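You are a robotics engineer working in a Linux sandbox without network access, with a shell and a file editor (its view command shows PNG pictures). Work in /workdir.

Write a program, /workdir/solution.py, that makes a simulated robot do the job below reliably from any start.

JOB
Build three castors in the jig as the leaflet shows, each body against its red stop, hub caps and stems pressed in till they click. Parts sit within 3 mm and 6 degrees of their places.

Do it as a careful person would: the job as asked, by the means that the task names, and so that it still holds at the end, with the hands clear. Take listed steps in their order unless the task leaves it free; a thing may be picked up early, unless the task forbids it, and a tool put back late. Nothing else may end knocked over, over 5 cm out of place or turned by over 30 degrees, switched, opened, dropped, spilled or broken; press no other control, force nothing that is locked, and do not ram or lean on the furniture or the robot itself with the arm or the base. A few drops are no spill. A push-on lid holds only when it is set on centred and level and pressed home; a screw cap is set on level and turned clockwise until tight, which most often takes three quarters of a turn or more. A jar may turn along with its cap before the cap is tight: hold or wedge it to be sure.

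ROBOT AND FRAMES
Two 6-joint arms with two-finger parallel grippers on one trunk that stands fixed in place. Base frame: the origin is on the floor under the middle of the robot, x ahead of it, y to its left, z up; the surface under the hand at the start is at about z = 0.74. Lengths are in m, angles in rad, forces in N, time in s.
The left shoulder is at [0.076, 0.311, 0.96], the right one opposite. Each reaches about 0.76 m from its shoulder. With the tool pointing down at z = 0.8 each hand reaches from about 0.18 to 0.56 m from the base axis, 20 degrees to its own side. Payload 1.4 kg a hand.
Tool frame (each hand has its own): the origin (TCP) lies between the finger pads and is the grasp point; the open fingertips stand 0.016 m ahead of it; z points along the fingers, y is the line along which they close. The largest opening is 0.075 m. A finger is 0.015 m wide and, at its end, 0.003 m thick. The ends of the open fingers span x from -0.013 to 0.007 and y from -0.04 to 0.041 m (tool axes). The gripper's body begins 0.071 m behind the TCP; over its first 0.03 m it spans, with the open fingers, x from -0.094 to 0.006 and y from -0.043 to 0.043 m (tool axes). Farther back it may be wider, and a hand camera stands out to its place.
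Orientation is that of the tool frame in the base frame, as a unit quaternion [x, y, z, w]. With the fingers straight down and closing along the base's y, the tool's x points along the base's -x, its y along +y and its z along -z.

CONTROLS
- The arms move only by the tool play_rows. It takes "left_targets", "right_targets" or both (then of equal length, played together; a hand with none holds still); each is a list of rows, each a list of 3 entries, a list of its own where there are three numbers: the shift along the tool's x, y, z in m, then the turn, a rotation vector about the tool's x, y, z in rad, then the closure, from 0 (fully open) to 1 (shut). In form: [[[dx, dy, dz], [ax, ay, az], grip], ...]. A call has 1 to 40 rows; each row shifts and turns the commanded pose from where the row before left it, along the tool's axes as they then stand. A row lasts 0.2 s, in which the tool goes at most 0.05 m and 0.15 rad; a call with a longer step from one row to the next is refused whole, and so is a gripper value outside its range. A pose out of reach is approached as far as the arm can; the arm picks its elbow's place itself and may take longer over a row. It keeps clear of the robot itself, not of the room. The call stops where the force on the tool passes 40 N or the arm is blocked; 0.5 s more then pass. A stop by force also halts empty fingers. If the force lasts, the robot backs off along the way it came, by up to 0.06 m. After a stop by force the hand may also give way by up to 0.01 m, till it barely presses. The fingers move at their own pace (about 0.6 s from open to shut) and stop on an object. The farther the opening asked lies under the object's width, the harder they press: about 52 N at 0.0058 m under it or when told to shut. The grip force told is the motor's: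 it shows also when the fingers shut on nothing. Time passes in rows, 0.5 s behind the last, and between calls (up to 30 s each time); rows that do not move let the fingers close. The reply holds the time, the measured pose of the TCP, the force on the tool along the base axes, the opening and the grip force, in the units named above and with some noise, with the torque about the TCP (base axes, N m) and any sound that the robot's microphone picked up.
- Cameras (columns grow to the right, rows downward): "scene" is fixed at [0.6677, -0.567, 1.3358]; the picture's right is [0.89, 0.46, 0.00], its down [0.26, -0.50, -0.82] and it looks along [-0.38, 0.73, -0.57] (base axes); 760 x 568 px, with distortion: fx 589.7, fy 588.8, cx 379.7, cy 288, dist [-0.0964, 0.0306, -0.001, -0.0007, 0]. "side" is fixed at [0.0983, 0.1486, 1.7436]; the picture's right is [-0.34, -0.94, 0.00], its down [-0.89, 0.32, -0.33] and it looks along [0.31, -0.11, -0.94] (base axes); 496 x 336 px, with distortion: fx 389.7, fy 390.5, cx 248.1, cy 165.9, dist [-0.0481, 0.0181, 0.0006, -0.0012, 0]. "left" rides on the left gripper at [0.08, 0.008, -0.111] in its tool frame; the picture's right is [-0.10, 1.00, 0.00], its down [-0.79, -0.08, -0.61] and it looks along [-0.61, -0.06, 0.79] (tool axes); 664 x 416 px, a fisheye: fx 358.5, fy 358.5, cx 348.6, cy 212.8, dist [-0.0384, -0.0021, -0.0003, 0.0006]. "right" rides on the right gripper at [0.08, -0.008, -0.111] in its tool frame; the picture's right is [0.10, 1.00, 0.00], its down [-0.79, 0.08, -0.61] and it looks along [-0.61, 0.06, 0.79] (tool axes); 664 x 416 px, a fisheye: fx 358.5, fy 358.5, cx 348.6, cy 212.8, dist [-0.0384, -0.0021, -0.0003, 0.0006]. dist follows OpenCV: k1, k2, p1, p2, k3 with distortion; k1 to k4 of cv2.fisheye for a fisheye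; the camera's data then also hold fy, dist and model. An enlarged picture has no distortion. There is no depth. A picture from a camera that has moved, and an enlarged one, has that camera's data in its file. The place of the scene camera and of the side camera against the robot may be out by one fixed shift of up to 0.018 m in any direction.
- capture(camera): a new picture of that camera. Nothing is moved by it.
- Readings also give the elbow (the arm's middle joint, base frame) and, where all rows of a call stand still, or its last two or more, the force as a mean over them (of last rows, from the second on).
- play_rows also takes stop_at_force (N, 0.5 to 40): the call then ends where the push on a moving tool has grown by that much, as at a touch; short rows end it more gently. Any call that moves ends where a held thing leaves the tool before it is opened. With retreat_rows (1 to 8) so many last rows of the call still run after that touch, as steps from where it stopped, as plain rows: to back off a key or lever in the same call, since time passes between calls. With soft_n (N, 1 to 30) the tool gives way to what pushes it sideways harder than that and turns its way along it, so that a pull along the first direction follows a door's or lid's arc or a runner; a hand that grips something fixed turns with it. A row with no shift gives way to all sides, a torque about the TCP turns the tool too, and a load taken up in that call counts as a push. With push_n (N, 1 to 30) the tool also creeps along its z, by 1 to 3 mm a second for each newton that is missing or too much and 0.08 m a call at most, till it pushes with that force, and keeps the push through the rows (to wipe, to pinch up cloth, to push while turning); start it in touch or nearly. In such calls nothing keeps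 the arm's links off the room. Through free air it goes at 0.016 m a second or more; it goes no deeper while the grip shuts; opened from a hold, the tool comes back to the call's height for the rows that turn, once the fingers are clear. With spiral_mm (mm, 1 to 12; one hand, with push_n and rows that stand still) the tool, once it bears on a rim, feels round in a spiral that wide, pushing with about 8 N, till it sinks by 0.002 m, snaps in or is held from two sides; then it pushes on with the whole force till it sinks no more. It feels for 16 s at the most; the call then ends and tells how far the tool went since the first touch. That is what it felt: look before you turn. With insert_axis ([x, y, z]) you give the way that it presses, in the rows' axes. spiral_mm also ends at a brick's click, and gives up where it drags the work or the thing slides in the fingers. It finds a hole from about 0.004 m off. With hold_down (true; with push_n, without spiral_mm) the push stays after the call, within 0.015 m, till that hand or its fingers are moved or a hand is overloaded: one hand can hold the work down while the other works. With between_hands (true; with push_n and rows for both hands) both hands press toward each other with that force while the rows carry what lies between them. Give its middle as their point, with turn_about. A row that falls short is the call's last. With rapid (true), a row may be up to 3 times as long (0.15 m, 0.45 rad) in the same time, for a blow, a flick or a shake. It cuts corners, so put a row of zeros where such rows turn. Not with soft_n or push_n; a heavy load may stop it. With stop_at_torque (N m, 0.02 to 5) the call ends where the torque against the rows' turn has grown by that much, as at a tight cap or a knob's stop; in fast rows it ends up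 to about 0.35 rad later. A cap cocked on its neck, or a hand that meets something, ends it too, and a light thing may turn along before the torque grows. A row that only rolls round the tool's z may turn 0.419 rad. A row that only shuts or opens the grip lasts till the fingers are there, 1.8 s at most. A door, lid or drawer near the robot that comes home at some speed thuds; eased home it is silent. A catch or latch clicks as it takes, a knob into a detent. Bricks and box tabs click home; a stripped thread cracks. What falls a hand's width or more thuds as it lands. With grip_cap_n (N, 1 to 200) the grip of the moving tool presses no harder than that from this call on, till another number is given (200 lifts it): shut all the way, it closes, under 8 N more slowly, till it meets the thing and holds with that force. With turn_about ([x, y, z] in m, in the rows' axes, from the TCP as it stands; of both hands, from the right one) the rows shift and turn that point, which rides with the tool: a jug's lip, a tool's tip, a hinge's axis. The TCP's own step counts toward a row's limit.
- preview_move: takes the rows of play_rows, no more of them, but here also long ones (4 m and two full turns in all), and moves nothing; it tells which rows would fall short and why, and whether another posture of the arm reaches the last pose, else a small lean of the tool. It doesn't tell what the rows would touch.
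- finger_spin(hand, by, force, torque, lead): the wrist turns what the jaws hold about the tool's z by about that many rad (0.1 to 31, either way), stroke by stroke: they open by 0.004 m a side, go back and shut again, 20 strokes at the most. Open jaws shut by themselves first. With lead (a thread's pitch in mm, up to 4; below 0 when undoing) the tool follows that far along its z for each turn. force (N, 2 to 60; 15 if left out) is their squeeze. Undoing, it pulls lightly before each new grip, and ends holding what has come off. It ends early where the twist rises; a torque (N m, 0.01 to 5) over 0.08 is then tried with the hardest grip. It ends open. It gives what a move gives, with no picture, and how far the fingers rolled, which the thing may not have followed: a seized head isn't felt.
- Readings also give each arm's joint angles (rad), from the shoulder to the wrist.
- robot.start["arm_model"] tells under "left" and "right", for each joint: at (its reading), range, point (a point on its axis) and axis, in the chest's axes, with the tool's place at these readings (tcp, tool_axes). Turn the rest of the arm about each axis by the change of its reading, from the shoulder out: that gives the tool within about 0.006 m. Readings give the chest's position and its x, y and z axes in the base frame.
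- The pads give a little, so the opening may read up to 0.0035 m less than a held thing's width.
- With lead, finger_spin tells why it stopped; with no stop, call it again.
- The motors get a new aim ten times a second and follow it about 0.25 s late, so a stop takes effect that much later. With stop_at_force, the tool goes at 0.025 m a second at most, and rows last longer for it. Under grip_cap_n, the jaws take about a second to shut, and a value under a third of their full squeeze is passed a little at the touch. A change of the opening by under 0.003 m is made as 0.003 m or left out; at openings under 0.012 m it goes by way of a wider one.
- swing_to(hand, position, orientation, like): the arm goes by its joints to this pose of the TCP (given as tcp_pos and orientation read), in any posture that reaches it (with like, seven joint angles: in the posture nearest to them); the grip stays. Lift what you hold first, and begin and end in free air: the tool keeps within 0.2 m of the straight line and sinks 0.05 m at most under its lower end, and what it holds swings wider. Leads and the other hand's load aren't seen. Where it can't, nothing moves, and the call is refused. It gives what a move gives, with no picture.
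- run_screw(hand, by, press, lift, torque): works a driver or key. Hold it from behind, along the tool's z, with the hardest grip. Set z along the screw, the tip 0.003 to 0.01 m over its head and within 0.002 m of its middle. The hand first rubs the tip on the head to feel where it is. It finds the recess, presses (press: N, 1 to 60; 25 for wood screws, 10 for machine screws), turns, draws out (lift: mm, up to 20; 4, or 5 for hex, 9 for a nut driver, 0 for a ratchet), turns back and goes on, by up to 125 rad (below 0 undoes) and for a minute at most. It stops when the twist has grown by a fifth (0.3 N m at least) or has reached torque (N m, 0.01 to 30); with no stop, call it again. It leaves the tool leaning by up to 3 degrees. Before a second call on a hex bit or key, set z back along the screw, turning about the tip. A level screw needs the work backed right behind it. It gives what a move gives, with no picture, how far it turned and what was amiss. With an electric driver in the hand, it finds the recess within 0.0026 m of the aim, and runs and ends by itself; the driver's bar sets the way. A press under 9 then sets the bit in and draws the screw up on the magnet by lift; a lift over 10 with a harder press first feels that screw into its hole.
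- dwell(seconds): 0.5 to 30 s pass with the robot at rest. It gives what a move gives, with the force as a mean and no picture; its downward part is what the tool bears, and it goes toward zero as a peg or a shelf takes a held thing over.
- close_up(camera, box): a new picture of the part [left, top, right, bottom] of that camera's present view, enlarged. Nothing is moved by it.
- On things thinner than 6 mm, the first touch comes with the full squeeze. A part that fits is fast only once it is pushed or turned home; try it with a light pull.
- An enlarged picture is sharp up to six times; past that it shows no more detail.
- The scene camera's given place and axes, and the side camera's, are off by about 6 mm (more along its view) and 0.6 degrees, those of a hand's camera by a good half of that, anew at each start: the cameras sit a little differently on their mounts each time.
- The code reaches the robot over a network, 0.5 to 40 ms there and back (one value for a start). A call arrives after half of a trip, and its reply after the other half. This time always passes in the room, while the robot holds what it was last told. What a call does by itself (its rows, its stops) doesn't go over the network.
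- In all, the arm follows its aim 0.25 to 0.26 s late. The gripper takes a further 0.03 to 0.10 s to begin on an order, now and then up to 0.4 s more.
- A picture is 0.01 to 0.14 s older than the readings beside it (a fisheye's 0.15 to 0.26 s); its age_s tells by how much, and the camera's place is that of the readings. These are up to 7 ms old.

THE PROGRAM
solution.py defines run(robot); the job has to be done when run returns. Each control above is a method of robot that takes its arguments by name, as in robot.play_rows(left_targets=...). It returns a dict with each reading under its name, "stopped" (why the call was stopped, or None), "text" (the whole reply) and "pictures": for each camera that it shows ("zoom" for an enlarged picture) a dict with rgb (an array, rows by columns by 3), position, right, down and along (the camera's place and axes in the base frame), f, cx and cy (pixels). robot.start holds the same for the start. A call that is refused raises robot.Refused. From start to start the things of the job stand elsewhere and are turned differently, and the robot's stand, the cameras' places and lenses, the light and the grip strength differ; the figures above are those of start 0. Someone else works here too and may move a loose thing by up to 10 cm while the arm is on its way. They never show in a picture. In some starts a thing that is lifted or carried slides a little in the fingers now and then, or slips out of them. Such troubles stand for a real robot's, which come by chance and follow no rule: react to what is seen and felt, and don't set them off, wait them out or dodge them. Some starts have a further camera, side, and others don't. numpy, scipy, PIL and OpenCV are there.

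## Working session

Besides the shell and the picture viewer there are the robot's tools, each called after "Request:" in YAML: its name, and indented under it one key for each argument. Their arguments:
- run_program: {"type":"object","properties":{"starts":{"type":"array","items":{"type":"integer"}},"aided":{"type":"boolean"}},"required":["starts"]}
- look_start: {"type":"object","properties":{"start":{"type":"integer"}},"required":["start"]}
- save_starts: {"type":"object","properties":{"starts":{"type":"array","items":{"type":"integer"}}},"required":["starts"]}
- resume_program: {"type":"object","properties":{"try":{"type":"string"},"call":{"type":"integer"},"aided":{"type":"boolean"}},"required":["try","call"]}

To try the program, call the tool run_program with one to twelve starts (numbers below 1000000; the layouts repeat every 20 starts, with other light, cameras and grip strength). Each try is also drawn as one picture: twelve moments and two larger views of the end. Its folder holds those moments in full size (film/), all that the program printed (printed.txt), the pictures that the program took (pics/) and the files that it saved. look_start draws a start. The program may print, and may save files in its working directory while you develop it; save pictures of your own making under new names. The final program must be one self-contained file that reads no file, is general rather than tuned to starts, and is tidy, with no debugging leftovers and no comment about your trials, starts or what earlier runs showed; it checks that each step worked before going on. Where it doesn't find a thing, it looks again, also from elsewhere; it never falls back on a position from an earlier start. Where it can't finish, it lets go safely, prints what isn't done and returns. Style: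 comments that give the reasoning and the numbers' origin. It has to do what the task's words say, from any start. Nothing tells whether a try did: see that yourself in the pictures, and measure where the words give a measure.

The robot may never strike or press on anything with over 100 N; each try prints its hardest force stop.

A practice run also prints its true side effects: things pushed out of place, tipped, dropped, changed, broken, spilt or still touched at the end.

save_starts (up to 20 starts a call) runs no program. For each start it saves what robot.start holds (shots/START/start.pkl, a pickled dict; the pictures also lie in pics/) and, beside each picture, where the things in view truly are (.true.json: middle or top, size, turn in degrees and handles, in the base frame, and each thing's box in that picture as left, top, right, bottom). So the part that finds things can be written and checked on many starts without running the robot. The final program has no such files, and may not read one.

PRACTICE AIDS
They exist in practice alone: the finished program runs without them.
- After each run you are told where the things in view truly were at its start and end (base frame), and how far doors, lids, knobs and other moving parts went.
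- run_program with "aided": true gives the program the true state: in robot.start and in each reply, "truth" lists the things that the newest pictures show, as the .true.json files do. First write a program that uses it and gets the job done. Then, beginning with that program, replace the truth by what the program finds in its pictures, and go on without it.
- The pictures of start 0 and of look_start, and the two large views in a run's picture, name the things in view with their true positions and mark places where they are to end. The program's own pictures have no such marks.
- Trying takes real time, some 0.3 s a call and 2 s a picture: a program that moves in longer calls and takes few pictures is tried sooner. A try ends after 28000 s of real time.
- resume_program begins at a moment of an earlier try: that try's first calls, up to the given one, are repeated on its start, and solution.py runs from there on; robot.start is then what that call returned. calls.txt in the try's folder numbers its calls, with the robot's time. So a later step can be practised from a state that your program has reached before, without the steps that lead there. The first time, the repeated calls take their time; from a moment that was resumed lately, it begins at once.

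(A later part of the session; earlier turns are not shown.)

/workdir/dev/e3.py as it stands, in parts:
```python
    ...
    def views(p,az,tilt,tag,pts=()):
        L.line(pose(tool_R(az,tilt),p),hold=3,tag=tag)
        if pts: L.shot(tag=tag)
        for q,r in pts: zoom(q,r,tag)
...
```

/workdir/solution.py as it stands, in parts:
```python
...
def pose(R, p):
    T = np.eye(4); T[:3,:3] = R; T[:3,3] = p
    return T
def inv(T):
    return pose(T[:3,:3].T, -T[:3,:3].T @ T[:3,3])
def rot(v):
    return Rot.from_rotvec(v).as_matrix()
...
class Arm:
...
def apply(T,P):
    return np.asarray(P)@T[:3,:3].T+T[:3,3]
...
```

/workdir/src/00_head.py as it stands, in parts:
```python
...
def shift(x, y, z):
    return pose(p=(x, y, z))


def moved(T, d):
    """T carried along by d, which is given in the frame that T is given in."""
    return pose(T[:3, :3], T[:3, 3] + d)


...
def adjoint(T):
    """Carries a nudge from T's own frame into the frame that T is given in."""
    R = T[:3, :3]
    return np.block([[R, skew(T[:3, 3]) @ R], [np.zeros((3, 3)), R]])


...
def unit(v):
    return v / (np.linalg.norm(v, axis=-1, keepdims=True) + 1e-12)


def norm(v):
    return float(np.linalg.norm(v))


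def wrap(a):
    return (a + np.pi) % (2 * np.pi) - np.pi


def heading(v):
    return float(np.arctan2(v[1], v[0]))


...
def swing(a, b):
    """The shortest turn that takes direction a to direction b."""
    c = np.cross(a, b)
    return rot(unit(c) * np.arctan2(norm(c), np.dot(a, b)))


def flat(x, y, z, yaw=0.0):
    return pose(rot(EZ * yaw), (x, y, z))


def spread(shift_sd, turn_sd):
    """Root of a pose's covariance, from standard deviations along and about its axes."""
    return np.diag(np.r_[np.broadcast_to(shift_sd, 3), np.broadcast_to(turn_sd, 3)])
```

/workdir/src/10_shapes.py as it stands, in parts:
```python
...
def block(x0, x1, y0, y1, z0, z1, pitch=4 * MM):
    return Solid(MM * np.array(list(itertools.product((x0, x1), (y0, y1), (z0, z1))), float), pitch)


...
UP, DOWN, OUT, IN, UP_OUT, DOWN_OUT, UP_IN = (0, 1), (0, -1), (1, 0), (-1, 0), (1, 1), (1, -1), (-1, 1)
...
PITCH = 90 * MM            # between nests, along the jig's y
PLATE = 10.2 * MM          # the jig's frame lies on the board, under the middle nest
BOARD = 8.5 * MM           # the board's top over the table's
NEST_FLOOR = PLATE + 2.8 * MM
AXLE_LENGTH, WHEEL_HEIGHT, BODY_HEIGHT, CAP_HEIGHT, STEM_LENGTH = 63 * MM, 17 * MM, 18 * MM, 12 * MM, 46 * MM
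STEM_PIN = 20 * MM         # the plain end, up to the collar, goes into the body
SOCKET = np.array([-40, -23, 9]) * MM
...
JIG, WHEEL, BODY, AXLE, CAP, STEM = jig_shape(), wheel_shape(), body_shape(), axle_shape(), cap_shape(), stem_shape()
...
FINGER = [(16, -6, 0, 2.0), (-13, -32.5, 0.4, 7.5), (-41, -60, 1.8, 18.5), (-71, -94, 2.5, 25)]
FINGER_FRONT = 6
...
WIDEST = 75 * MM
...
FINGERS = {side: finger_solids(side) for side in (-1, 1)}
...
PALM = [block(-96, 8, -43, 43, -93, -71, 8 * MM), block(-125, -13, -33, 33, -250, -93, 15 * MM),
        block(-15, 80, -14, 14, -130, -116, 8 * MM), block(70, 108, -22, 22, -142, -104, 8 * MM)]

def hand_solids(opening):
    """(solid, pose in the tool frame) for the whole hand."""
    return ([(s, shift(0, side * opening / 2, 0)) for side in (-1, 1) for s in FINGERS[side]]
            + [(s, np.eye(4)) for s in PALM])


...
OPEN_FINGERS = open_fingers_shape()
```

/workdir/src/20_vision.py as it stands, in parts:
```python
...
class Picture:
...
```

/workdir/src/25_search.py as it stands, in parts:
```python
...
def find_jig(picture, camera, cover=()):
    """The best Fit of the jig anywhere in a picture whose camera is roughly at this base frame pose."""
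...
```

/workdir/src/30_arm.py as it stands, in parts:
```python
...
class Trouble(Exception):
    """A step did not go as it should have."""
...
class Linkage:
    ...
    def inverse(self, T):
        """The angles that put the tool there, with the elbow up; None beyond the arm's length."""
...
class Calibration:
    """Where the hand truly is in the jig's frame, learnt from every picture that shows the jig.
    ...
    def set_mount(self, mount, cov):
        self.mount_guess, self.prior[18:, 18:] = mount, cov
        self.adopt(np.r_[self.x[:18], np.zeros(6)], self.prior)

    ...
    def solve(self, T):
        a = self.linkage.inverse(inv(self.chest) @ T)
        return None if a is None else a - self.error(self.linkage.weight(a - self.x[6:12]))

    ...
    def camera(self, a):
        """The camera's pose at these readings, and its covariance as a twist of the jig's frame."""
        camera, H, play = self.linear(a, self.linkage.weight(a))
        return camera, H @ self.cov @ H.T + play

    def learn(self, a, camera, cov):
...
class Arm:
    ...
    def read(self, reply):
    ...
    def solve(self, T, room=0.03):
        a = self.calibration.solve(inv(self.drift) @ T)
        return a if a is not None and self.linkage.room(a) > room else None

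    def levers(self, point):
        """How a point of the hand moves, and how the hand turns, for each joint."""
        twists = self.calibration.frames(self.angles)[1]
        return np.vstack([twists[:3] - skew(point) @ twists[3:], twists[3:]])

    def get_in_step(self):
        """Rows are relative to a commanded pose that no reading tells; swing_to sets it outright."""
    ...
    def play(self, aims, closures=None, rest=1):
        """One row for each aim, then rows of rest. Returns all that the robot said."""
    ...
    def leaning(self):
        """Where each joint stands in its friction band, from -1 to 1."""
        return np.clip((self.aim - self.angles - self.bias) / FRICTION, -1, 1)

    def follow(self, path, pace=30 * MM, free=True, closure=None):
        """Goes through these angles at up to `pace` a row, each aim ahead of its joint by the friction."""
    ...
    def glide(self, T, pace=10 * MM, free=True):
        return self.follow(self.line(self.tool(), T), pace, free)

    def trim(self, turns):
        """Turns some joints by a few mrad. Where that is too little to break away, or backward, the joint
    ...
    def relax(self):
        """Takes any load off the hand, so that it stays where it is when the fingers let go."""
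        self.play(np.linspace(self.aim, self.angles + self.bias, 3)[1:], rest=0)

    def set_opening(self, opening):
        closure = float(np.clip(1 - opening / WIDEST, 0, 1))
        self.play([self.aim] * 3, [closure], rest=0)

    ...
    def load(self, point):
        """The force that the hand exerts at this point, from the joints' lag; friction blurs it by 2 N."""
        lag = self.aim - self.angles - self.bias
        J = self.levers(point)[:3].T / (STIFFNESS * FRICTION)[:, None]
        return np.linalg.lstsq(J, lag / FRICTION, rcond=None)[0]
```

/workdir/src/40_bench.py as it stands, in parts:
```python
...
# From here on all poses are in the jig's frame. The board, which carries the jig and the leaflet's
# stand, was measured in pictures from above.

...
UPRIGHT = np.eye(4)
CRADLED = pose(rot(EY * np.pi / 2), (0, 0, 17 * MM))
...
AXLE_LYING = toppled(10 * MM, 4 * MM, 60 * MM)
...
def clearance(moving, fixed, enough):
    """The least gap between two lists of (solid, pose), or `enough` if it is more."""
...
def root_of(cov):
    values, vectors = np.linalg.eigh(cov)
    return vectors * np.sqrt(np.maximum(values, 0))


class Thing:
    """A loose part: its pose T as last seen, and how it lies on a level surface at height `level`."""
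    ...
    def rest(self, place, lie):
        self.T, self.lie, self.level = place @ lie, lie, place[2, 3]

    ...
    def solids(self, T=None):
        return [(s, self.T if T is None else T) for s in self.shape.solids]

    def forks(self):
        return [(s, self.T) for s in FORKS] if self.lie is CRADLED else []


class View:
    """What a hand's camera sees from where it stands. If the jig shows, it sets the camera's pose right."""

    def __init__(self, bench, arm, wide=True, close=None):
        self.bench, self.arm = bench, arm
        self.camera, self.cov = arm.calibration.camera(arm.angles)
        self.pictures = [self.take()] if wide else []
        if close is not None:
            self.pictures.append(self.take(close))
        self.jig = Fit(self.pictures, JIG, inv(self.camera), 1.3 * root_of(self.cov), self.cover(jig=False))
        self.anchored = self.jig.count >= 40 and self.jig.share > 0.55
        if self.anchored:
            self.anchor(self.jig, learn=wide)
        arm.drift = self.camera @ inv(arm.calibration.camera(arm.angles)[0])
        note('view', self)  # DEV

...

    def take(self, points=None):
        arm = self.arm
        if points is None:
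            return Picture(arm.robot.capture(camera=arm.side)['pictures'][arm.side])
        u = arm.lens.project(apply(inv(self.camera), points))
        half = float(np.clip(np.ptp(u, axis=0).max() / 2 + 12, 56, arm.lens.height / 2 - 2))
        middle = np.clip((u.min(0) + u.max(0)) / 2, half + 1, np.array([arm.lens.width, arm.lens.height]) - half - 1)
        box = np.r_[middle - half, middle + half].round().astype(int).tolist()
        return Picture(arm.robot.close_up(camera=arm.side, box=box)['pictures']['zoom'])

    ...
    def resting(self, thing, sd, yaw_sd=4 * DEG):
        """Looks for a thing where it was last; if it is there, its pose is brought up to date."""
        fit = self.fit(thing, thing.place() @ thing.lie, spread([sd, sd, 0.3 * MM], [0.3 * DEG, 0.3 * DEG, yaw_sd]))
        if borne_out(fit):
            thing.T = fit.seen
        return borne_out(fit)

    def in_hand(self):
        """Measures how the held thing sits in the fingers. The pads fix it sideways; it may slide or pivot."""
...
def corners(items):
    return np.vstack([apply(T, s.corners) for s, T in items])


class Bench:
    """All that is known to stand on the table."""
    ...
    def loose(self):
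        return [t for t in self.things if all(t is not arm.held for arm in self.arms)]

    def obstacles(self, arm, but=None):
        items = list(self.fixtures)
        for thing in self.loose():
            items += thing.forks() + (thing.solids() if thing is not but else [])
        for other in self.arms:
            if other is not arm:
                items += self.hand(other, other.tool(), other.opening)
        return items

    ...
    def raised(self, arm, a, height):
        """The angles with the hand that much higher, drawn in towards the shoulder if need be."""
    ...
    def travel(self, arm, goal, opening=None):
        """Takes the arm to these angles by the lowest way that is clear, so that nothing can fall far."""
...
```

```bash
cd /workdir && python3 - <<'E'
s=open('src/40_bench.py').read()
a=s.index("    def __init__(self, bench, arm, wide=True, close=None):"); b=s.index("    def take(self")
s=s[:a]+'''    def __init__(self, bench, arm, close=None):
        self.bench, self.arm, self.pictures = bench, arm, []
        self.camera, self.cov = arm.calibration.camera(arm.angles)
        self.add(close)

    def add(self, close=None):
        """Takes the whole picture, or an enlarged one that holds the given points."""
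        arm = self.arm
        self.pictures.append(self.take(close))
        fit = Fit(self.pictures, JIG, inv(self.camera), 1.3 * root_of(self.cov), self.cover(jig=False))
        note('jig', self, fit)  # DEV
        self.anchor(fit, learn=close is None)

    def anchor(self, fit, learn):
        calibration = self.arm.calibration
        self.anchored = fit.count >= 40 and fit.share > 0.55
        if self.anchored:
            self.camera, self.cov = inv(fit.T), fit.cov
            if learn:
                calibration.learn(self.arm.angles, self.camera, fit.own_cov)
        self.arm.drift = self.camera @ inv(calibration.camera(self.arm.angles)[0])

'''+s[b:]
s=s.replace("block(70, 108, -22, 22, -142, -104, 8 * MM)","XX")
open('src/40_bench.py','w').write(s)
E
cat > src/50_handling.py <<'E'

# ---------------------------------------------------------------- grips

def pinch(tilt, height, beyond=None):
    """The tool's pose with its pads on the z axis, leaning outward (towards x) by tilt.

    The lower corner of the fingertip is at `height`, the leading one reaches `beyond` the axis.
    """
    R = rot(-EY * tilt) @ FINGERS_DOWN
    tips = np.array([(FINGER_FRONT, 0, FINGER[0][0]), (FINGER[0][1], 0, FINGER[0][0])]) * MM @ R.T
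    beyond = (6 * np.cos(tilt) + 4 * abs(np.sin(tilt))) * MM if beyond is None else beyond
    way = -1 if tilt < 0 else 1
    return pose(R, (way * (beyond - (way * tips[:, 0]).max()), 0, height - tips[:, 2].min()))


def upright_grips(height, tilts, turns=(0,)):
    # A lean of 15 degrees puts the wrist over the fingertips; more lean reaches farther but sees worse.
    return [(flat(0, 0, 0, turn * DEG) @ pinch(tilt * DEG, height), ((tilt - 15) / 30)**2) for tilt in tilts for turn in turns]


# For each part: the width where it is held, the room for the open fingers on each side, the squeeze
# in N, and the tool's poses in its frame, each with a cost.
HANDLING = {
    # Above the lowest 5 mm, which sink into the nest's ring.
    WHEEL: (50 * MM, 8 * MM, 30, upright_grips(5 * MM, range(0, 50, 8))),
    # Across the round part, in the directions in which both pads meet it and miss the red stop.
    BODY: (40 * MM, 8 * MM, 40, upright_grips(3.5 * MM, range(0, 42, 8), (42, 52, 62, -138, -128, -118))),
    CAP: (22 * MM, 9 * MM, 200, upright_grips(1.8 * MM, range(8, 50, 6))),
    # The steep grips near the tip stand a fallen axle up, those across its middle only carry it.
    AXLE: (8 * MM, 12 * MM, 30, upright_grips(34 * MM, range(0, 57, 8))
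           + [(pinch(t * DEG, 40 * MM, 4.3 * MM), 3) for t in (58, 62, -52, -56, -60)]
           + [(pinch(t * DEG, 22 * MM, 5 * MM), 1 + abs(abs(t) - 96) / 15) for t in (96, -96, 84, -84, 110, -110, 122, -72)]),
    # By the outer end, 2.5 mm short of the cradle's fork.
    STEM: (11 * MM, 9 * MM, 200, [(rot4 @ pinch(t * DEG, -(4 + t / 9) * MM, 10.5 * MM), ((t - 32) / 20)**2)
                                  for rot4 in [pose(rot(-EY * np.pi / 2))] for t in range(14, 46, 6)]),
}
RELEASE_ROOM = 5 * MM
FINE = [1, 3, 4]    # shoulder and wrist: the joints that shift the hand most finely, one for each direction


def spins(shape, T):
    """The turns about its axis that leave a part the same and the pads upright."""
    if shape is BODY or shape is STEM:
        return [0.0]
    return np.arange(0, 360, 12) * DEG if abs(T[2, 2]) > 0.7 else [0.0, np.pi]


class Lost(Trouble):
    """A part is not where it was."""

    def __init__(self, thing, where):
        super().__init__(f'a {thing.shape.name} is not where it was')
        self.thing, self.where = thing, where


class Seat:
    """Where a part ends: its pose, the way it goes in and from how far, and its point that must hit."""

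    def __init__(self, T, direction, depth, mouth=(0, 0, 0), let_go=0.0, click=False):
        self.T, self.direction, self.depth, self.mouth = T, np.array(direction, float), depth, np.array(mouth, float)
        self.let_go, self.click = let_go, click
        self.target = apply(T, self.mouth) - self.direction * depth

    def release(self):
        return moved(self.T, -self.direction * self.let_go)


class Hands:
    """Takes parts, carries them and puts them down or in."""

    def __init__(self, bench):
        self.bench, self.working = bench, None

    # -- planning

    def hold_cost(self, arm, thing, tool, room, obstacles):
        """How awkward it is for the open hand to stand there; None if it cannot."""
        a = arm.solve(tool, 0.1)
        if a is None or arm.solve(moved(tool, EZ * 0.05), 0.03) is None:
            return None
        opening = min(HANDLING[thing.shape][0] + 2 * room, WIDEST)
        hand = [(s, tool @ P) for s, P in hand_solids(opening)]
        if clearance(hand, obstacles, 0.6 * MM) < 0.5 * MM:
            return None
        # What lies under the fingertips is known well; with the hand lifted, what stands beside them tells.
        beside = clearance([(s, moved(T, EZ * 8 * MM)) for s, T in hand], obstacles, 8 * MM)
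        if beside < 2 * MM:
            return None
        return 2 * (1 - beside / (8 * MM)) + 0.04 / arm.linkage.room(a)**2 + 0.15 * a[5]**2 + 0.5 * a[4]**2

    def holds(self, arm, thing, T, room, only=None):
        """For each grip that the arm can take on the thing at T: the least cost and the tool's pose."""
        obstacles = self.bench.obstacles(arm, but=thing, others=False)
        found = {}
        for i, (grip, cost) in enumerate(HANDLING[thing.shape][3]):
            if only is None or i in only:
                for spin in spins(thing.shape, T):
                    tool = T @ flat(0, 0, 0, spin) @ grip
                    awkward = self.hold_cost(arm, thing, tool, room, obstacles) if tool[2, 2] < -0.3 else None
                    if awkward is not None and (i not in found or awkward + cost / 2 < found[i][0]):
                        found[i] = (awkward + cost / 2, tool)
        return found

    def takes(self, thing, T):
        return {arm: self.holds(arm, thing, T, HANDLING[thing.shape][1]) for arm in self.bench.arms}

    def transfer(self, thing, takes, goal):
        """The best (cost, arm, tool where it takes, tool where it lets go), or None."""
        ways = []
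        for arm, start in takes.items():
            for i, (cost, tool) in self.holds(arm, thing, goal, RELEASE_ROOM, only=start).items():
                ways.append((cost + start[i][0] + 0.3 * (arm is not self.working), arm, start[i][1], tool))
        return min(ways, key=lambda w: w[0], default=None)

    # -- moving

    def park(self, arm):
        """Drawn in, at about the height of the start, straight ahead of its own shoulder."""
        outward = np.sign(arm.linkage.foot[1]) * 12 * DEG
        T = pose(rot(EZ * outward) @ FINGERS_DOWN, arm.linkage.foot + rot(EZ * outward) @ (0.27, 0, 0.02))
        self.bench.travel(arm, arm.linkage.inverse(T))

    def use(self, arm):
        if self.working not in (None, arm):
            self.park(self.working)
        self.working = arm

    def hover(self, arm, tool, lift, opening=None):
        a = arm.solve(moved(tool, lift))
        if a is None:
            a = arm.solve(tool)
            if a is None:
                raise Trouble('out of reach')
            a = self.bench.raised(arm, a, lift[2])
        self.bench.travel(arm, a, opening)

    def adjust(self, arm, point, miss):
        turns = np.zeros(6)
        turns[FINE] = np.linalg.solve(arm.levers(point)[:3, FINE], miss)
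        arm.trim(turns)

    def pick(self, arm, thing, tool):
        """Looks from above, goes down, looks again between the fingers, shuts them and lifts."""
        bench = self.bench
        width, room, arm.squeeze, _ = HANDLING[thing.shape]
        grip = inv(thing.T) @ tool
        over = corners(thing.solids())[:, 2].max() - corners([(FINGERS[1][0], tool)])[:, 2].min()
        self.use(arm)
        self.hover(arm, tool, EZ * (over + 22 * MM), min(width + 2 * room, WIDEST))
        view = View(bench, arm)
        view.resting(thing, 5 * MM, 8 * DEG)
        view.add(corners(thing.solids()))
        if not view.resting(thing, 1.5 * MM):
            raise Lost(thing, thing.T[:3, 3])
        tool = thing.T @ grip
        above = moved(tool, EZ * (over + 8 * MM))
        arm.follow(arm.line(arm.tool(), above) + arm.line(above, tool), 8 * MM, free=False)
        for attempt in range(4):
            if not View(bench, arm, corners(thing.solids())).resting(thing, 1.5 * MM, 2 * DEG):
                arm.glide(moved(arm.tool(), EZ * (over + 22 * MM)))
                raise Lost(thing, thing.T[:3, 3])
            pads = apply(arm.tool(), (0, 0, 12 * MM))
            miss = apply(thing.T @ grip, (0, 0, 12 * MM)) - pads
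            note('pick miss', miss * 1e3, gap(arm.tool(), thing.T @ grip)[3:] / DEG)  # DEV
            if (np.abs(miss) < np.array([1.2, 1.2, 0.9]) * MM * (1 + attempt / 3)).all() or attempt == 3:
                break
            self.adjust(arm, pads, miss)
        grasp = inv(arm.tool()) @ thing.T
        arm.set_opening(width + 5 * MM)
        arm.set_opening(0)
        note('shut', arm.opening, arm.reply[arm.side + '_finger_force'])  # DEV
        # The pads give by up to 3.5 mm.
        if not -4 * MM < arm.opening - width < 1.5 * MM:
            arm.set_opening(width + 2 * room)
            arm.glide(moved(arm.tool(), EZ * (over + 22 * MM)))
            raise Lost(thing, thing.T[:3, 3])
        bench.fixtures += thing.forks()
        arm.held, arm.grasp = thing, self.squared(thing.shape, grasp)
        arm.follow(arm.line(arm.tool(), moved(arm.tool(), EZ * 25 * MM)), 8 * MM)

    @staticmethod
    def squared(shape, grasp):
        """The shut pads bring the part's axis into the plane between them."""
        axis = grasp[:3, 2]
        R = swing(axis, unit(axis * [1, 0, 1])) @ grasp[:3, :3]
        return pose(R, grasp[:3, 3] * [1, 0, 1])

    @staticmethod
    def bringing(arm, tool, T):
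        """The pose near `tool` that puts the held part at T; a round part may be turned any way about its axis."""
        if arm.held.shape is not BODY:
            now = tool[:3, :3] @ arm.grasp[:3, :3]
            T = pose(swing(now[:, 2], T[:3, 2]) @ now, T[:3, 3])
        return T @ inv(arm.grasp)

    def let_go(self, arm, back=np.zeros(3)):
        """Opens where the hand stands and goes up until it is clear of the part."""
        thing = arm.held
        arm.relax()
        thing.T = arm.tool() @ arm.grasp
        width, room = HANDLING[thing.shape][:2]
        arm.held = None
        arm.set_opening(width + 2 * RELEASE_ROOM)
        tool = arm.tool()
        over = corners(thing.solids())[:, 2].max() - corners([(FINGERS[1][0], tool)])[:, 2].min()
        aside = moved(tool, back)
        a = self.bench.raised(arm, arm.solve(aside, 0.0), over + 25 * MM)
        arm.follow(arm.line(tool, aside) + arm.line(aside, arm.tool(a)), 8 * MM)

    def look_at_held(self, arm, view):
        if not view.in_hand() and abs(arm.opening - HANDLING[arm.held.shape][0]) > 4.5 * MM:
            raise Trouble(f'the {arm.held.shape.name} has left the fingers')

    def line_up(self, arm, seat, tool, turned):
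        """Brings the held part to 3 mm before its seat, so that one joint alone can take it in.

        A single joint moves on a known arc however it sticks and slips. Returns that joint and its turn."""
        entry = moved(turned @ seat.T, seat.target - apply(turned @ seat.T, seat.mouth))
        afresh = True
        for attempt in range(9):
            if afresh:
                near = self.bringing(arm, tool, moved(entry, -seat.direction * 3 * MM))
                far = moved(near, -seat.direction * 9 * MM)
                arm.follow(arm.line(arm.tool(), far) + arm.line(far, near), 4 * MM)
            self.look_at_held(arm, View(self.bench, arm, self.surroundings(arm, seat)))
            mouth = apply(arm.tool() @ arm.grasp, seat.mouth)
            J = arm.levers(mouth)[:3, FINE]
            lead = int(np.argmax(np.abs(unit(J.T) @ seat.direction)))
            way = seat.target - mouth
            ahead = way @ seat.direction
            miss = way - J[:, lead] * ahead / (J[:, lead] @ seat.direction)
            askew = norm(gap(arm.tool(), self.bringing(arm, arm.tool(), entry))[3:])
            note('line up', 'ahead', ahead * 1e3, 'miss', miss * 1e3, 'askew', askew / DEG)  # DEV
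            afresh = askew > (1.3 + 0.2 * attempt) * DEG or norm(miss) > 4 * MM or not 1.2 * MM < ahead < 6.5 * MM
            if not afresh:
                turns = np.linalg.solve(J, way)
                if norm(miss) < (0.35 + 0.04 * attempt) * MM:
                    return FINE[lead], turns[lead], 1 / (J[:, lead] @ seat.direction)
                steps = np.zeros(6)
                steps[FINE] = turns * (np.arange(3) != lead)
                arm.trim(steps)
        raise Trouble('the part would not line up')

    @staticmethod
    def surroundings(arm, seat):
        """The held part, and the nest under it."""
        nest = [(JIG.rings[int(round(seat.T[1, 3] / PITCH)) + 1], np.eye(4))]
        return corners(arm.held.solids(arm.tool() @ arm.grasp) + nest)

    def depth(self, arm, seat):
        return (apply(arm.tool() @ arm.grasp, seat.mouth) - seat.target) @ seat.direction

    def insert(self, arm, seat, tool):
        thing = arm.held
        # The body comes down turned 2 mm clear of its stop, which stands higher than its place.
        turned = np.eye(4)
        if thing.shape is BODY:
            turned = seat.T @ flat(0, 0, 0, -4 * DEG) @ inv(seat.T)
        for attempt in range(3):
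            joint, turn, per_metre = self.line_up(arm, seat, tool, turned)
            way = np.sign(turn)
            aim = arm.aim.copy()
            aim[joint] += turn + per_metre * 3 * MM + (way - arm.leaning()[joint]) * FRICTION[joint]
            arm.play(np.linspace(arm.aim, aim, 8)[1:], rest=0)
            note('crept', self.depth(arm, seat) * 1e3)  # DEV
            trial = min(7 * MM, seat.depth + 1 * MM)
            arm.glide(moved(arm.tool(), seat.direction * (trial - self.depth(arm, seat))), 2 * MM, free=False)
            note('tried', self.depth(arm, seat) * 1e3, arm.load(seat.target))  # DEV
            if self.depth(arm, seat) > min(3 * MM, seat.depth / 2):
                break
            arm.glide(moved(arm.tool(), -seat.direction * 10 * MM), 4 * MM, free=False)
        else:
            raise Trouble(f'the {thing.shape.name} would not go in')
        end = moved(seat.release(), seat.direction * (0 if seat.let_go else 1.5 * MM))
        if seat.depth > 10 * MM:
            down, home = (self.bringing(arm, arm.tool(), T) for T in (moved(turned @ end, -seat.direction * 4 * MM), end))
            arm.follow(arm.line(arm.tool(), down) + arm.line(down, home), 4 * MM, free=False)
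        note('home', (self.depth(arm, seat) - seat.depth) * 1e3, arm.load(seat.target))  # DEV

    def press(self, arm, point, direction, stroke):
        """Pushes ever harder until there is a click, and eases off again. Says whether there was one."""
        arm.relax()
        slack = arm.aim.copy()
        onward = arm.solve(moved(arm.tool(), direction * stroke), 0.0) - arm.angles
        pushing = arm.pushing(point, direction)
        for force in range(4, 33, 4):
            text = arm.play(np.linspace(arm.aim, slack + onward + force * pushing, 4)[1:], rest=1)
            note('press', force, arm.load(point), arm.reply[arm.side + '_force'], (apply(arm.tool(), (0, 0, .012)) - point) * 1e3, text[-300:] if 'click' in text else '')  # DEV
            if 'click' in text:
                break
        arm.play(np.linspace(arm.aim, slack + onward, 3 + force // 4)[1:], rest=1)
        return 'click' in text
E
cat > src/60_job.py <<'E'

# ---------------------------------------------------------------- the job

# The leaflet's order, and the height at which each part ends over the board.
LEVELS = np.cumsum([NEST_FLOOR, WHEEL_HEIGHT, BODY_HEIGHT, WHEEL_HEIGHT])
AXLE_TIP = PLATE + AXLE_LENGTH
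STEPS = [(AXLE, PLATE), (WHEEL, LEVELS[0]), (BODY, LEVELS[1]), (WHEEL, LEVELS[2]), (CAP, LEVELS[3] + 0.5 * MM), (STEM, None)]


class Job:
    def __init__(self, robot):
        self.robot = robot
        self.arms = [Arm(robot, side) for side in ('left', 'right')]
        self.bench = Bench(self.arms)
        self.hands = Hands(self.bench)
        self.castors = [[], [], []]

    # -- getting to know the place

    def locate_jig(self):
        """A first guess of the jig's place from whichever camera shows it best."""
        pictures = [Picture(data) for data in self.robot.start['pictures'].values()]
        fits = [(find_jig(p, p.read_pose), p) for p in pictures]
        fit, picture = max(fits, key=lambda f: f[0].share**2 * f[0].count)
        if fit.share < 0.5:
            raise Trouble('the jig is not to be seen')
        T = picture.read_pose @ fit.T
        jig = flat(*T[:2, 3], TABLE_Z + BOARD, heading(T[:3, 0]))
        for arm in self.arms:
            arm.calibration = Calibration(arm.linkage, inv(jig) @ arm.chest, arm.calibration.mount)

    def viewpoint(self, arm, target, distance, azimuth=0.0, slant=15 * DEG):
        """Angles from which the target shows in the clear band over the fingertips, about as wished."""
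        sight = np.array([-np.sin(20 * DEG), 0, np.cos(20 * DEG)])
        obstacles = self.bench.obstacles(arm, others=False)
        options = []
        for turn, tilt in itertools.product(np.arange(-120, 121, 15) * DEG, np.arange(-30, 51, 8) * DEG):
            R = rot(EZ * turn) @ rot(-EY * tilt) @ FINGERS_DOWN
            tool = pose(R, target - R @ (sight * distance + arm.calibration.mount[:3, 3]))
            a = arm.solve(tool, 0.15)
            if a is not None:
                options.append((wrap(turn - azimuth)**2 + 6 * (tilt + 20 * DEG - slant)**2, a, tool))
        for cost, a, tool in sorted(options, key=lambda o: o[0]):
            if tool[2, 3] > 0.11 and clearance(self.bench.hand(arm, tool, WIDEST), obstacles, 0.025) >= 0.025:
                return cost, a
        return np.inf, None

    def calibrate(self, arm):
        """Finds the camera's place on the hand by the fingers, and the arm's errors by the jig."""
        self.hands.use(arm)
        calibration, own = arm.calibration, np.sign(arm.linkage.foot[1])
        for target in ((-0.03, 0, 0), (-0.06, own * 0.08, 0), (-0.1, own * 0.15, 0)):
            a = self.viewpoint(arm, np.array(target), 0.30, slant=25 * DEG)[1]
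            if a is None:
                continue
            self.bench.travel(arm, a, WIDEST)
            view = View(self.bench, arm)
            view.pictures.append(view.take(apply(view.camera @ inv(calibration.mount), OPEN_FINGERS.samples[:, :3])))
            mount = calibration.mount
            fingers = Fit(view.pictures, OPEN_FINGERS, inv(mount), adjoint(mount) @ spread(3.5 * MM, 0.3 * DEG))
            jig = find_jig(view.pictures[0], view.pictures[0].read_pose, view.cover(jig=False))
            note('fingers', view, fingers, gap(mount, inv(fingers.T)) * 1e3)  # DEV
            note('jig', view, jig)  # DEV
            if fingers.share > 0.5 and jig.share > 0.55:
                back = adjoint(fingers.T)
                calibration.sightings.clear()
                calibration.set_mount(inv(fingers.T), back @ (fingers.cov + spread(0.2 * MM, 0.1 * DEG)**2) @ back.T)
                view.anchor(jig, learn=True)
                return
        raise Trouble(f'the {arm.side} camera does not show the jig')

    def survey(self):
        self.views = []
        for arm, spots in zip(self.arms[::-1], (((-110, -300, 30, 15), (60, -300, -20, 25), (-40, -170, 0, 10)),
                                                ((-110, -60, -30, 10), (90, -40, 20, 30), (90, 210, -20, 20), (-100, 210, 20, 5)))):
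            self.calibrate(arm)
            for x, y, azimuth, slant in spots:
                a = self.viewpoint(arm, np.array([x, y, 0]) * MM, 0.28, azimuth * DEG, slant * DEG)[1]
                if a is not None:
                    self.bench.travel(arm, a, 0.0)
                    self.views.append(View(self.bench, arm))

    # -- building

    def seat(self, nest):
        """The seat for the next part of this castor."""
        castor = self.castors[nest]
        shape, level = STEPS[len(castor)]
        y = (nest - 1) * PITCH
        if shape is STEM:
            T = castor[2].place() @ pose(rot(EY * np.pi / 2), SOCKET + EX * (STEM_PIN - STEM_LENGTH))
            return Seat(T, T[:3, 2], STEM_PIN, EZ * STEM_LENGTH, click=True)
        if shape is AXLE:
            return Seat(flat(0, y, level), -EZ, NEST_FLOOR - PLATE)
        # The first wheel is let go with the fingertips just over the ring, and sinks the last 2.5 mm.
        seat = Seat(flat(0, y, level), -EZ, AXLE_TIP - level, let_go=2.5 * MM * (len(castor) == 1), click=shape is CAP)
        seat.target[:2] = apply(castor[0].T, EZ * AXLE_LENGTH)[:2]
        return seat

    def fit_part(self, thing, nest, way):
        bench, hands, castor = self.bench, self.hands, self.castors[nest]
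        _, arm, take, tool = way
        hands.pick(arm, thing, take)
        seat = self.seat(nest)
        hands.hover(arm, tool, -seat.direction * (seat.depth - seat.let_go + 25 * MM) + EZ * 12 * MM * (thing.shape is STEM))
        view = View(bench, arm)
        view.add(hands.surroundings(arm, seat))
        hands.look_at_held(arm, view)
        if castor:
            bearer = castor[2] if thing.shape is STEM else castor[0]
            view.resting(bearer, 0.6 * MM, 2 * DEG)
            note('bearer', bearer.T[:3, 3] * 1e3, heading(bearer.T[:3, 0]) / DEG)  # DEV
            seat = self.seat(nest)
        hands.insert(arm, seat, tool)
        if seat.click:
            hands.press(arm, apply(arm.tool(), (0, 0, 12 * MM)), seat.direction, 2 * MM)
        hands.let_go(arm, -seat.direction * 12 * MM * (thing.shape is STEM))
        if thing.shape is STEM:
            thing.rest(seat.T @ inv(CRADLED), CRADLED.copy())
        else:
            thing.rest(seat.T, UPRIGHT)
        view = View(bench, arm)
        view.add(corners(thing.solids() + [t for c in castor[:1] for t in c.solids()]))
        fit = view.fit(thing, thing.T, spread(1.2 * MM, [1.5 * DEG, 1.5 * DEG, 3 * DEG]))
        note('SEATED', thing.shape.name, gap(seat.T, fit.seen)[:3] * 1e3, gap(seat.T, fit.seen)[3:] / DEG)  # DEV
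        view.resting(thing, 0.7 * MM, 3 * DEG)
        thing.nest = nest
        castor.append(thing)
        view.resting(castor[0], 0.6 * MM)

    def places(self, thing, lie):
        """Free spots on the strip of board in front of the jig, which both arms reach."""
        others = [t for t in self.bench.loose() if t is not thing]
        spots = [np.array([x, y, 0]) * MM for y in (-40, -80, 0, 40, -120, 80) for x in (-125, -150, -100)]
        yaws = [0.0] if lie is UPRIGHT and thing.shape is not BODY else np.array([0, -1, 1, -2, 2, -3, 3, -4, 4, -5, 5, 6]) * 30 * DEG
        for spot in spots:
            for yaw in yaws:
                place = flat(*spot, yaw) @ shift(-30 * MM * (lie is AXLE_LYING), 0, 0)
                if clearance(thing.solids(place @ lie), [s for t in others for s in t.solids()], 0.03) >= 0.03:
                    yield place

    def set_down(self, thing, way, place, lie):
        bench, hands = self.bench, self.hands
        _, arm, take, tool = way
        hands.pick(arm, thing, take)
        hands.hover(arm, tool, EZ * 25 * MM)
        view = View(bench, arm)
        view.add(corners(thing.solids(arm.tool() @ arm.grasp)))
        hands.look_at_held(arm, view)
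        tool = hands.bringing(arm, tool, place @ lie)
        above = moved(tool, EZ * 10 * MM)
        arm.follow(arm.line(arm.tool(), above) + arm.line(above, moved(tool, -EZ * 2.5 * MM)), 4 * MM, free=False)
        note('set down', (arm.tool()[2, 3] - tool[2, 3]) * 1e3, arm.load(tool[:3, 3]))  # DEV
        hands.let_go(arm)
        thing.rest(place, lie)

    def bring(self, thing, nest):
        hands = self.hands
        for _ in range(3):
            takes, goal = hands.takes(thing, thing.T), self.seat(nest).release()
            way = hands.transfer(thing, takes, goal)
            note('direct', thing.shape.name, thing.T[:3, 3] * 1e3, way and (way[0], way[1].side))  # DEV
            if way is not None and way[0] < 6:
                return self.fit_part(thing, nest, way)
            for place in self.places(thing, UPRIGHT):
                first = hands.transfer(thing, takes, place)
                if first is not None and hands.transfer(thing, hands.takes(thing, place), goal) is not None:
                    self.set_down(thing, first, place, UPRIGHT)
                    break
            else:
                raise Trouble('out of reach')
E
python3 - <<'E'
s=open('/workdir/src/40_bench.py').read()
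s=s.replace("def obstacles(self, arm, but=None):","def obstacles(self, arm, but=None, others=True):").replace("            if other is not arm:\n","            if others and other is not arm:\n")
open('/workdir/src/40_bench.py','w').write(s)
s=open('/workdir/src/10_shapes.py').read()
s=s.replace("block(70, 108, -22, 22, -142, -104, 8 * MM)","block(70, 110, -22, 22, -142, -103, 8 * MM)")
open('/workdir/src/10_shapes.py','w').write(s)
E
cat > dev/hooks.py <<'E'

import pickle, time, traceback, os
np.set_printoptions(suppress=True, linewidth=200, precision=2)
LOG=[]; REC=[]; NPIC=[0]; OUT=os.environ.get('NOTE_DIR','.')
def say(*a):
    LOG.append('%3d '%len(REC)+' '.join(('%.2f'%x if isinstance(x,(float,np.floating)) else str(x)) for x in a))
def note(what,*a):
    if a and isinstance(a[0],View):
        view,fit=a[:2]; pic=fit.pictures[-1]; NPIC[0]+=1; name='o%03d_%s'%(NPIC[0],fit.shape.name)
        d=gap(fit.guess,fit.T)
        say('  ',what,name,'n',fit.count,'share',fit.share,'moved',d[:3]*1e3,d[3:]/DEG,*a[2:])
        FITS.append(dict(name=name,what=what,pics=[p.index for p in fit.pictures],guess=fit.guess,root=fit.root,T=fit.T,camera=view.camera,share=fit.share,
                         cover=[(SOLIDS.index(s) if s in SOLIDS else -1,T) for s,T in fit.cover]))
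    else: say(what,*a)
FITS=[]
SOLIDS=[s for sh in (JIG,WHEEL,BODY,AXLE,CAP,STEM) for s in sh.solids]+JIG.rings+FINGERS[-1]+FINGERS[1]+PALM
_pi=Picture.__init__
def _init(self,data):
    _pi(self,data); self.index=data.get('index')
Picture.__init__=_init
class Recorder:
    def __init__(self,robot): self._r=robot; self.start=robot.start; self.Refused=robot.Refused
    def __getattr__(self,name):
        def call(**kw):
            r=getattr(self._r,name)(**kw)
            for p in (r.get('pictures') or {}).values(): p['index']=len(REC)+1
            q={k:v for k,v in r.items() if k not in('pictures',)}
            q['pictures']={c:{k:v for k,v in p.items() if k!='rgb'} for c,p in (r.get('pictures') or {}).items()}
            REC.append((name,kw,q))
            if r.get('stopped'): say('STOPPED',r['stopped'])
            for line in r['text'].split('\n'):
                if ':' not in line or not line.startswith(('left','right','time','chest')):
                    if name not in('capture','close_up') and line.strip(): say('TEXT',line[:200])
            return r
        return call
def finish(robot):
    open(OUT+'/log.txt','w').write('\n'.join(LOG)+'\n')
    pickle.dump(dict(start=robot.start,rec=REC,fits=FITS),open(OUT+'/rec.pkl','wb'))
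def wrapped(main):
    def run(robot):
        r=Recorder(robot); t0=time.process_time()
        try: main(r)
        except Exception:
            say(traceback.format_exc()); print(traceback.format_exc()[-900:])
        say('cpu',time.process_time()-t0); finish(robot)
    return run
E
cat > dev/x1.py <<'E'
def main(robot):
    job=Job(robot); job.locate_jig(); B=job.bench
    for a in job.arms: a.get_in_step(); say(a.side,'lag',(a.aim-a.angles)*1e3)
    O=np.array([0.4704,0.1449,0.749])
    def add(shape,x,y,lie=UPRIGHT):
        t=Thing(shape,flat(x*MM,y*MM,0),lie); B.things.append(t); return t
    ax=[add(AXLE,-164,-140),add(AXLE,-163,-292),add(AXLE,58,-298)]
    wh=[add(WHEEL,x,y) for x in(-120,-40,40) for y in(190,270)]
    bo=[add(BODY,x+10,-200) for x in(-110,-20,70)]
    ca=[add(CAP,130,y) for y in(45,-15,-75)]
    st=[add(STEM,99,y,CRADLED) for y in(151,206,261)]
    job.hands.park(job.arms[0]); job.survey()
    for a in job.arms: say(a.side,'bias',a.bias*1e3,'cal',a.calibration.x*1e3)
    for t in (ax[0],wh[0],bo[0],wh[2],ca[0],st[0]): job.bring(t,1)
run=wrapped(main)
E
cat > build.sh <<'E'
#!/bin/sh
# build.sh [experiment]  |  build.sh final
if [ "$1" = final ]; then cat src/*.py | grep -v '# DEV$' > solution.py
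else cat src/*.py dev/hooks.py dev/$1.py > solution.py; fi
python3 -m py_compile solution.py
E
chmod +x build.sh; ./build.sh x1
```

```text
(no output)
```

Request:
run_program:
  starts: [0]

```text
start 0: the program ran to its end; ended at 94 s after 58 calls; force stops 0; side effects: twin axle1 is still touched; picture: runs/009_start0/film.png
truly, at the start (base frame, m): castor axle middle [0.306, 0.005, 0.78], turned -144.0 degrees; castor wheel middle [0.35, 0.415, 0.757], turned -90.0 degrees; castor wheel middle [0.35, 0.335, 0.757], turned -90.0 degrees; castor body middle [0.36, -0.062, 0.758], turned -90.0 degrees; castor axle middle [0.307, -0.147, 0.78], turned -175.0 degrees; castor wheel middle [0.43, 0.415, 0.757], turned -90.0 degrees; castor wheel middle [0.43, 0.335, 0.757], turned -90.0 degrees; castor body middle [0.45, -0.062, 0.758], turned -90.0 degrees; castor axle middle [0.528, -0.153, 0.78], turned -54.0 degrees; castor wheel middle [0.51, 0.415, 0.757], turned -90.0 degrees; castor wheel middle [0.51, 0.335, 0.757], turned -90.0 degrees; castor body middle [0.54, -0.062, 0.758], turned -90.0 degrees; hub cap middle [0.6, 0.19, 0.755], turned -90.0 degrees; castor stem middle [0.592, 0.406, 0.766], turned -90.0 degrees; hub cap middle [0.6, 0.13, 0.755], turned -90.0 degrees; castor stem middle [0.592, 0.351, 0.766], turned -90.0 degrees
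truly, at the end (base frame, m): castor axle middle [0.468, 0.146, 0.794], turned -122.0 degrees; castor wheel middle [0.35, 0.415, 0.757], turned -90.0 degrees; castor wheel middle [0.35, 0.335, 0.757], turned -90.0 degrees; castor body middle [0.36, -0.062, 0.758], turned -90.0 degrees; castor axle middle [0.307, -0.147, 0.78], turned -175.0 degrees; castor wheel middle [0.43, 0.415, 0.757], turned -90.0 degrees; castor wheel middle [0.43, 0.335, 0.757], turned -90.0 degrees; castor body middle [0.45, -0.062, 0.758], turned -90.0 degrees; castor axle middle [0.528, -0.153, 0.78], turned -54.0 degrees; castor wheel middle [0.51, 0.415, 0.757], turned -90.0 degrees; castor wheel middle [0.51, 0.335, 0.757], turned -90.0 degrees; castor body middle [0.54, -0.062, 0.758], turned -90.0 degrees; hub cap middle [0.6, 0.19, 0.755], turned -90.0 degrees; castor stem middle [0.592, 0.406, 0.766], turned -90.0 degrees; hub cap middle [0.6, 0.13, 0.755], turned -90.0 degrees; castor stem middle [0.592, 0.351, 0.766], turned -90.0 degrees
Traceback (most recent call last):
  File "solution.py", line 1597, in run
    try: main(r)
         ~~~~^^^
  File "solution.py", line 1615, in main
    for t in (ax[0],wh[0],bo[0],wh[2],ca[0],st[0]): job.bring(t,1)
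                                                    ~~~~~~~~~^^^^^
  File "solution.py", line 1548, in bring
    return self.fit_part(thing, nest, way)
           ~~~~~~~~~~~~~^^^^^^^^^^^^^^^^^^
  File "solution.py", line 1498, in fit_part
    hands.insert(arm, seat, tool)
    ~~~~~~~~~~~~^^^^^^^^^^^^^^^^^
  File "solution.py", line 1352, in insert
    joint, turn, per_metre = self.line_up(arm, seat, tool, turned)
                             ~~~~~~~~~~~~^^^^^^^^^^^^^^^^^^^^^^^^^
  File "solution.py", line 1334, in line_up
    raise Trouble('the part would not line up')
<run_path>.Trouble: the part would not line up
```

```bash
cd /workdir && head -70 runs/009_start0/log.txt | cut -c1-170; ls runs/009_start0 runs/009_start0/pics | head -30 | tr '\n' ' '; wc -l solution.py
```

```text
  1 left lag [ 0.87 -0.13  0.03  0.16 -1.44 -0.1 ]
  2 right lag [0. 0. 0. 0. 0. 0.]
  5    jig o001_jig n 265 share 0.94 moved [-16.87   8.26  -2.  ] [ 1.31  0.65 -2.2 ]
  6    fingers o002_fingers n 232 share 0.82 moved [ 1.8   5.83 -4.96] [-0.33  0.01  0.16] [-5.59 -1.98  4.65  0.48 -2.89 -5.79]
  6    jig o003_jig n 265 share 0.94 moved [-8.58 -4.07 12.51] [ 2.81 -0.31 -0.57]
  8    jig o004_jig n 117 share 0.84 moved [ 7.32 -4.55 -5.46] [-1.08 -0.41  0.42]
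 10    jig o005_jig n 101 share 0.90 moved [ 0.36 -6.06 -3.24] [-0.29 -0.25 -0.26]
 12    jig o006_jig n 252 share 0.94 moved [-1.5   2.36  0.64] [0.32 0.01 0.24]
 15    jig o007_jig n 267 share 0.96 moved [-10.39  -3.94  -8.59] [-1.61  1.73  2.59]
 16    fingers o008_fingers n 232 share 0.91 moved [-2.84 -0.27  0.55] [ 0.26 -0.28  0.18] [-0.73 -1.19 -2.17  5.23  5.16  0.06]
 16    jig o009_jig n 267 share 0.96 moved [ 1.7   0.7  -0.23] [-2.17  0.63  0.34]
 18    jig o010_jig n 223 share 0.96 moved [-2.95 -0.55 -0.43] [-0.13  0.15 -0.06]
 20    jig o011_jig n 211 share 0.95 moved [0.43 2.87 0.49] [0.07 0.21 0.43]
 22    jig o012_jig n 260 share 0.90 moved [ 2.   -0.48 -0.37] [ 0.09 -0.03  0.14]
 24    jig o013_jig n 270 share 0.94 moved [-0.27  1.36 -1.67] [ 0.18  0.13 -0.06]
 24 left bias [-0.08 -2.9  -0.77  0.82 -2.32  0.15] cal [  5.1   -1.48  -1.79  -0.25  -2.58 -11.95  -0.02 -24.64   1.07   3.    29.73 -40.49   0.     0.25   0.12  -1.32  
 24 right bias [-0.07 -1.3  -0.48  2.29 -2.24  0.9 ] cal [ 13.49   4.41  -0.29  -0.14  -2.34  -7.95  -1.36 -23.87  18.17  10.38  13.05  48.89   0.    -0.04   0.05  -1.65 
 24 direct axle [-164. -140.    0.] (np.float64(0.07949706869831545), 'left')
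 26    jig o014_jig n 176 share 0.92 moved [ 0.13 -2.38  0.47] [-0.21  0.07 -0.11]
 26    fit o015_axle n 85 share 0.79 moved [ 0.83 -1.19 -0.25] [-0.48  0.18 -0.03]
 27    jig o016_jig n 176 share 0.93 moved [-0.15 -0.01  0.06] [-0.04  0.18 -0.02]
 27    fit o017_axle n 203 share 0.70 moved [0.11 0.65 0.27] [-0.47 -0.03 -0.08]
 29    jig o018_jig n 0 share 0.00 moved [0. 0. 0.] [0. 0. 0.]
 29    fit o019_axle n 115 share 0.76 moved [0.29 0.16 1.76] [-0.68  0.29 -0.  ]
 29 pick miss [ 1.71  1.4  -1.52] [-0.12  0.03  0.26]
 31    jig o020_jig n 0 share 0.00 moved [0. 0. 0.] [0. 0. 0.]
 31    fit o021_axle n 115 share 0.77 moved [-0.24 -0.45  2.15] [-0.8   0.21 -0.04]
 31 pick miss [ 1.53 -1.32  1.99] [ 0.58 -0.52  0.45]
 33    jig o022_jig n 0 share 0.00 moved [0. 0. 0.] [0. 0. 0.]
 33    fit o023_axle n 115 share 0.76 moved [0.37 0.52 1.85] [-0.71  0.21  0.01]
 33 pick miss [0.19 0.74 0.71] [0.47 0.17 0.65]
 35 shut 0.01 34.40
 38    jig o024_jig n 260 share 0.91 moved [-0.32  1.2   0.46] [0.   0.12 0.04]
 39    jig o025_jig n 453 share 0.80 moved [ 0.41 -0.03 -0.02] [-0.1   0.16 -0.07]
 39    held o026_axle n 134 share 0.72 moved [-0.3   0.43  0.2 ] [0.13 0.12 0.  ]
 41    jig o027_jig n 143 share 0.82 moved [0.7  0.72 0.29] [-0.14  0.36  0.08]
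 41    held o028_axle n 79 share 0.82 moved [ 0.03  0.01 -0.05] [-0.    0.14 -0.  ]
 41 line up ahead 2.22 miss [ 2.03 -0.16  0.  ] askew 0.18
 43    jig o029_jig n 137 share 0.81 moved [0.63 0.47 0.6 ] [-0.17  0.35  0.08]
 43    held o030_axle n 79 share 0.74 moved [ 0.03 -0.   -0.12] [0.54 0.32 0.  ]
 43 line up ahead -1.37 miss [-0.2   0.39  0.  ] askew 0.44
 45    jig o031_jig n 147 share 0.81 moved [0.6  0.69 0.34] [-0.06  0.31  0.06]
 45    held o032_axle n 79 share 0.80 moved [-0.03  0.04  0.19] [-0.56 -0.3   0.  ]
 45 line up ahead 4.40 miss [ 1.15 -0.24  0.  ] askew 0.90
 47    jig o033_jig n 141 share 0.81 moved [0.74 0.75 0.31] [-0.12  0.33  0.12]
 47    held o034_axle n 79 share 0.82 moved [-0.04  0.03  0.08] [-0.03 -0.14  0.  ]
 47 line up ahead 1.85 miss [ 1.5  -0.92 -0.  ] askew 0.76
 49    jig o035_jig n 146 share 0.81 moved [0.73 0.94 0.54] [-0.05  0.3   0.03]
 49    held o036_axle n 79 share 0.81 moved [ 0.08 -0.05 -0.12] [ 0.1   0.13 -0.  ]
 49 line up ahead 1.53 miss [-0.84  0.58  0.  ] askew 1.08
 51    jig o037_jig n 142 share 0.82 moved [1.07 0.76 0.37] [-0.04  0.3   0.06]
 51    held o038_axle n 79 share 0.81 moved [-0.04 -0.06 -0.09] [-0.05  0.01  0.  ]
 51 line up ahead 0.57 miss [-0.99 -0.08  0.  ] askew 1.12
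 53    jig o039_jig n 140 share 0.81 moved [ 0.19 -0.89  0.22] [-0.1   0.37 -0.17]
 53    held o040_axle n 79 share 0.80 moved [0.02 0.03 0.05] [ 0.01 -0.12  0.  ]
 53 line up ahead 2.02 miss [ 1.06 -1.88  0.  ] askew 0.36
 55    jig o041_jig n 140 share 0.81 moved [ 0.39 -0.15  0.43] [-0.04  0.3  -0.1 ]
 55    held o042_axle n 79 share 0.82 moved [-0.02  0.04  0.07] [-0.04 -0.01 -0.  ]
 55 line up ahead 0.76 miss [-0.03  1.25  0.  ] askew 0.43
 57    jig o043_jig n 142 share 0.81 moved [0.74 0.48 0.19] [-0.07  0.33  0.02]
 57    held o044_axle n 80 share 0.78 moved [ 0.13 -0.16 -0.36] [0.46 0.27 0.  ]
 57 line up ahead 1.82 miss [1.21 0.5  0.  ] askew 0.54
 58 Traceback (most recent call last):
  File "solution.py", line 1597, in run
    try: main(r)
         ~~~~^^^
  File "solution.py", line 1615, in main
    for t in (ax[0],wh[0],bo[0],wh[2],ca[0],st[0]): job.bring(t,1)
                                                    ~~~~~~~~~^^^^^
  File "solution.py", line 1548, in bring
runs/009_start0: calls.txt film film.png log.txt pics printed.txt rec.pkl solution.py  runs/009_start0/pics: 000_left.json 000_left.png 000_right.json 000_right.png 000_scene.json 000_scene.png 000_side.json 000_side.png 006_right.json 006_right.png 007_zoom.json 007_zoom.png 010_right.json 010_right.png 012_right.json 012_right.png 015_right.json 015_right.png 019_left.json 1616 solution.py
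```

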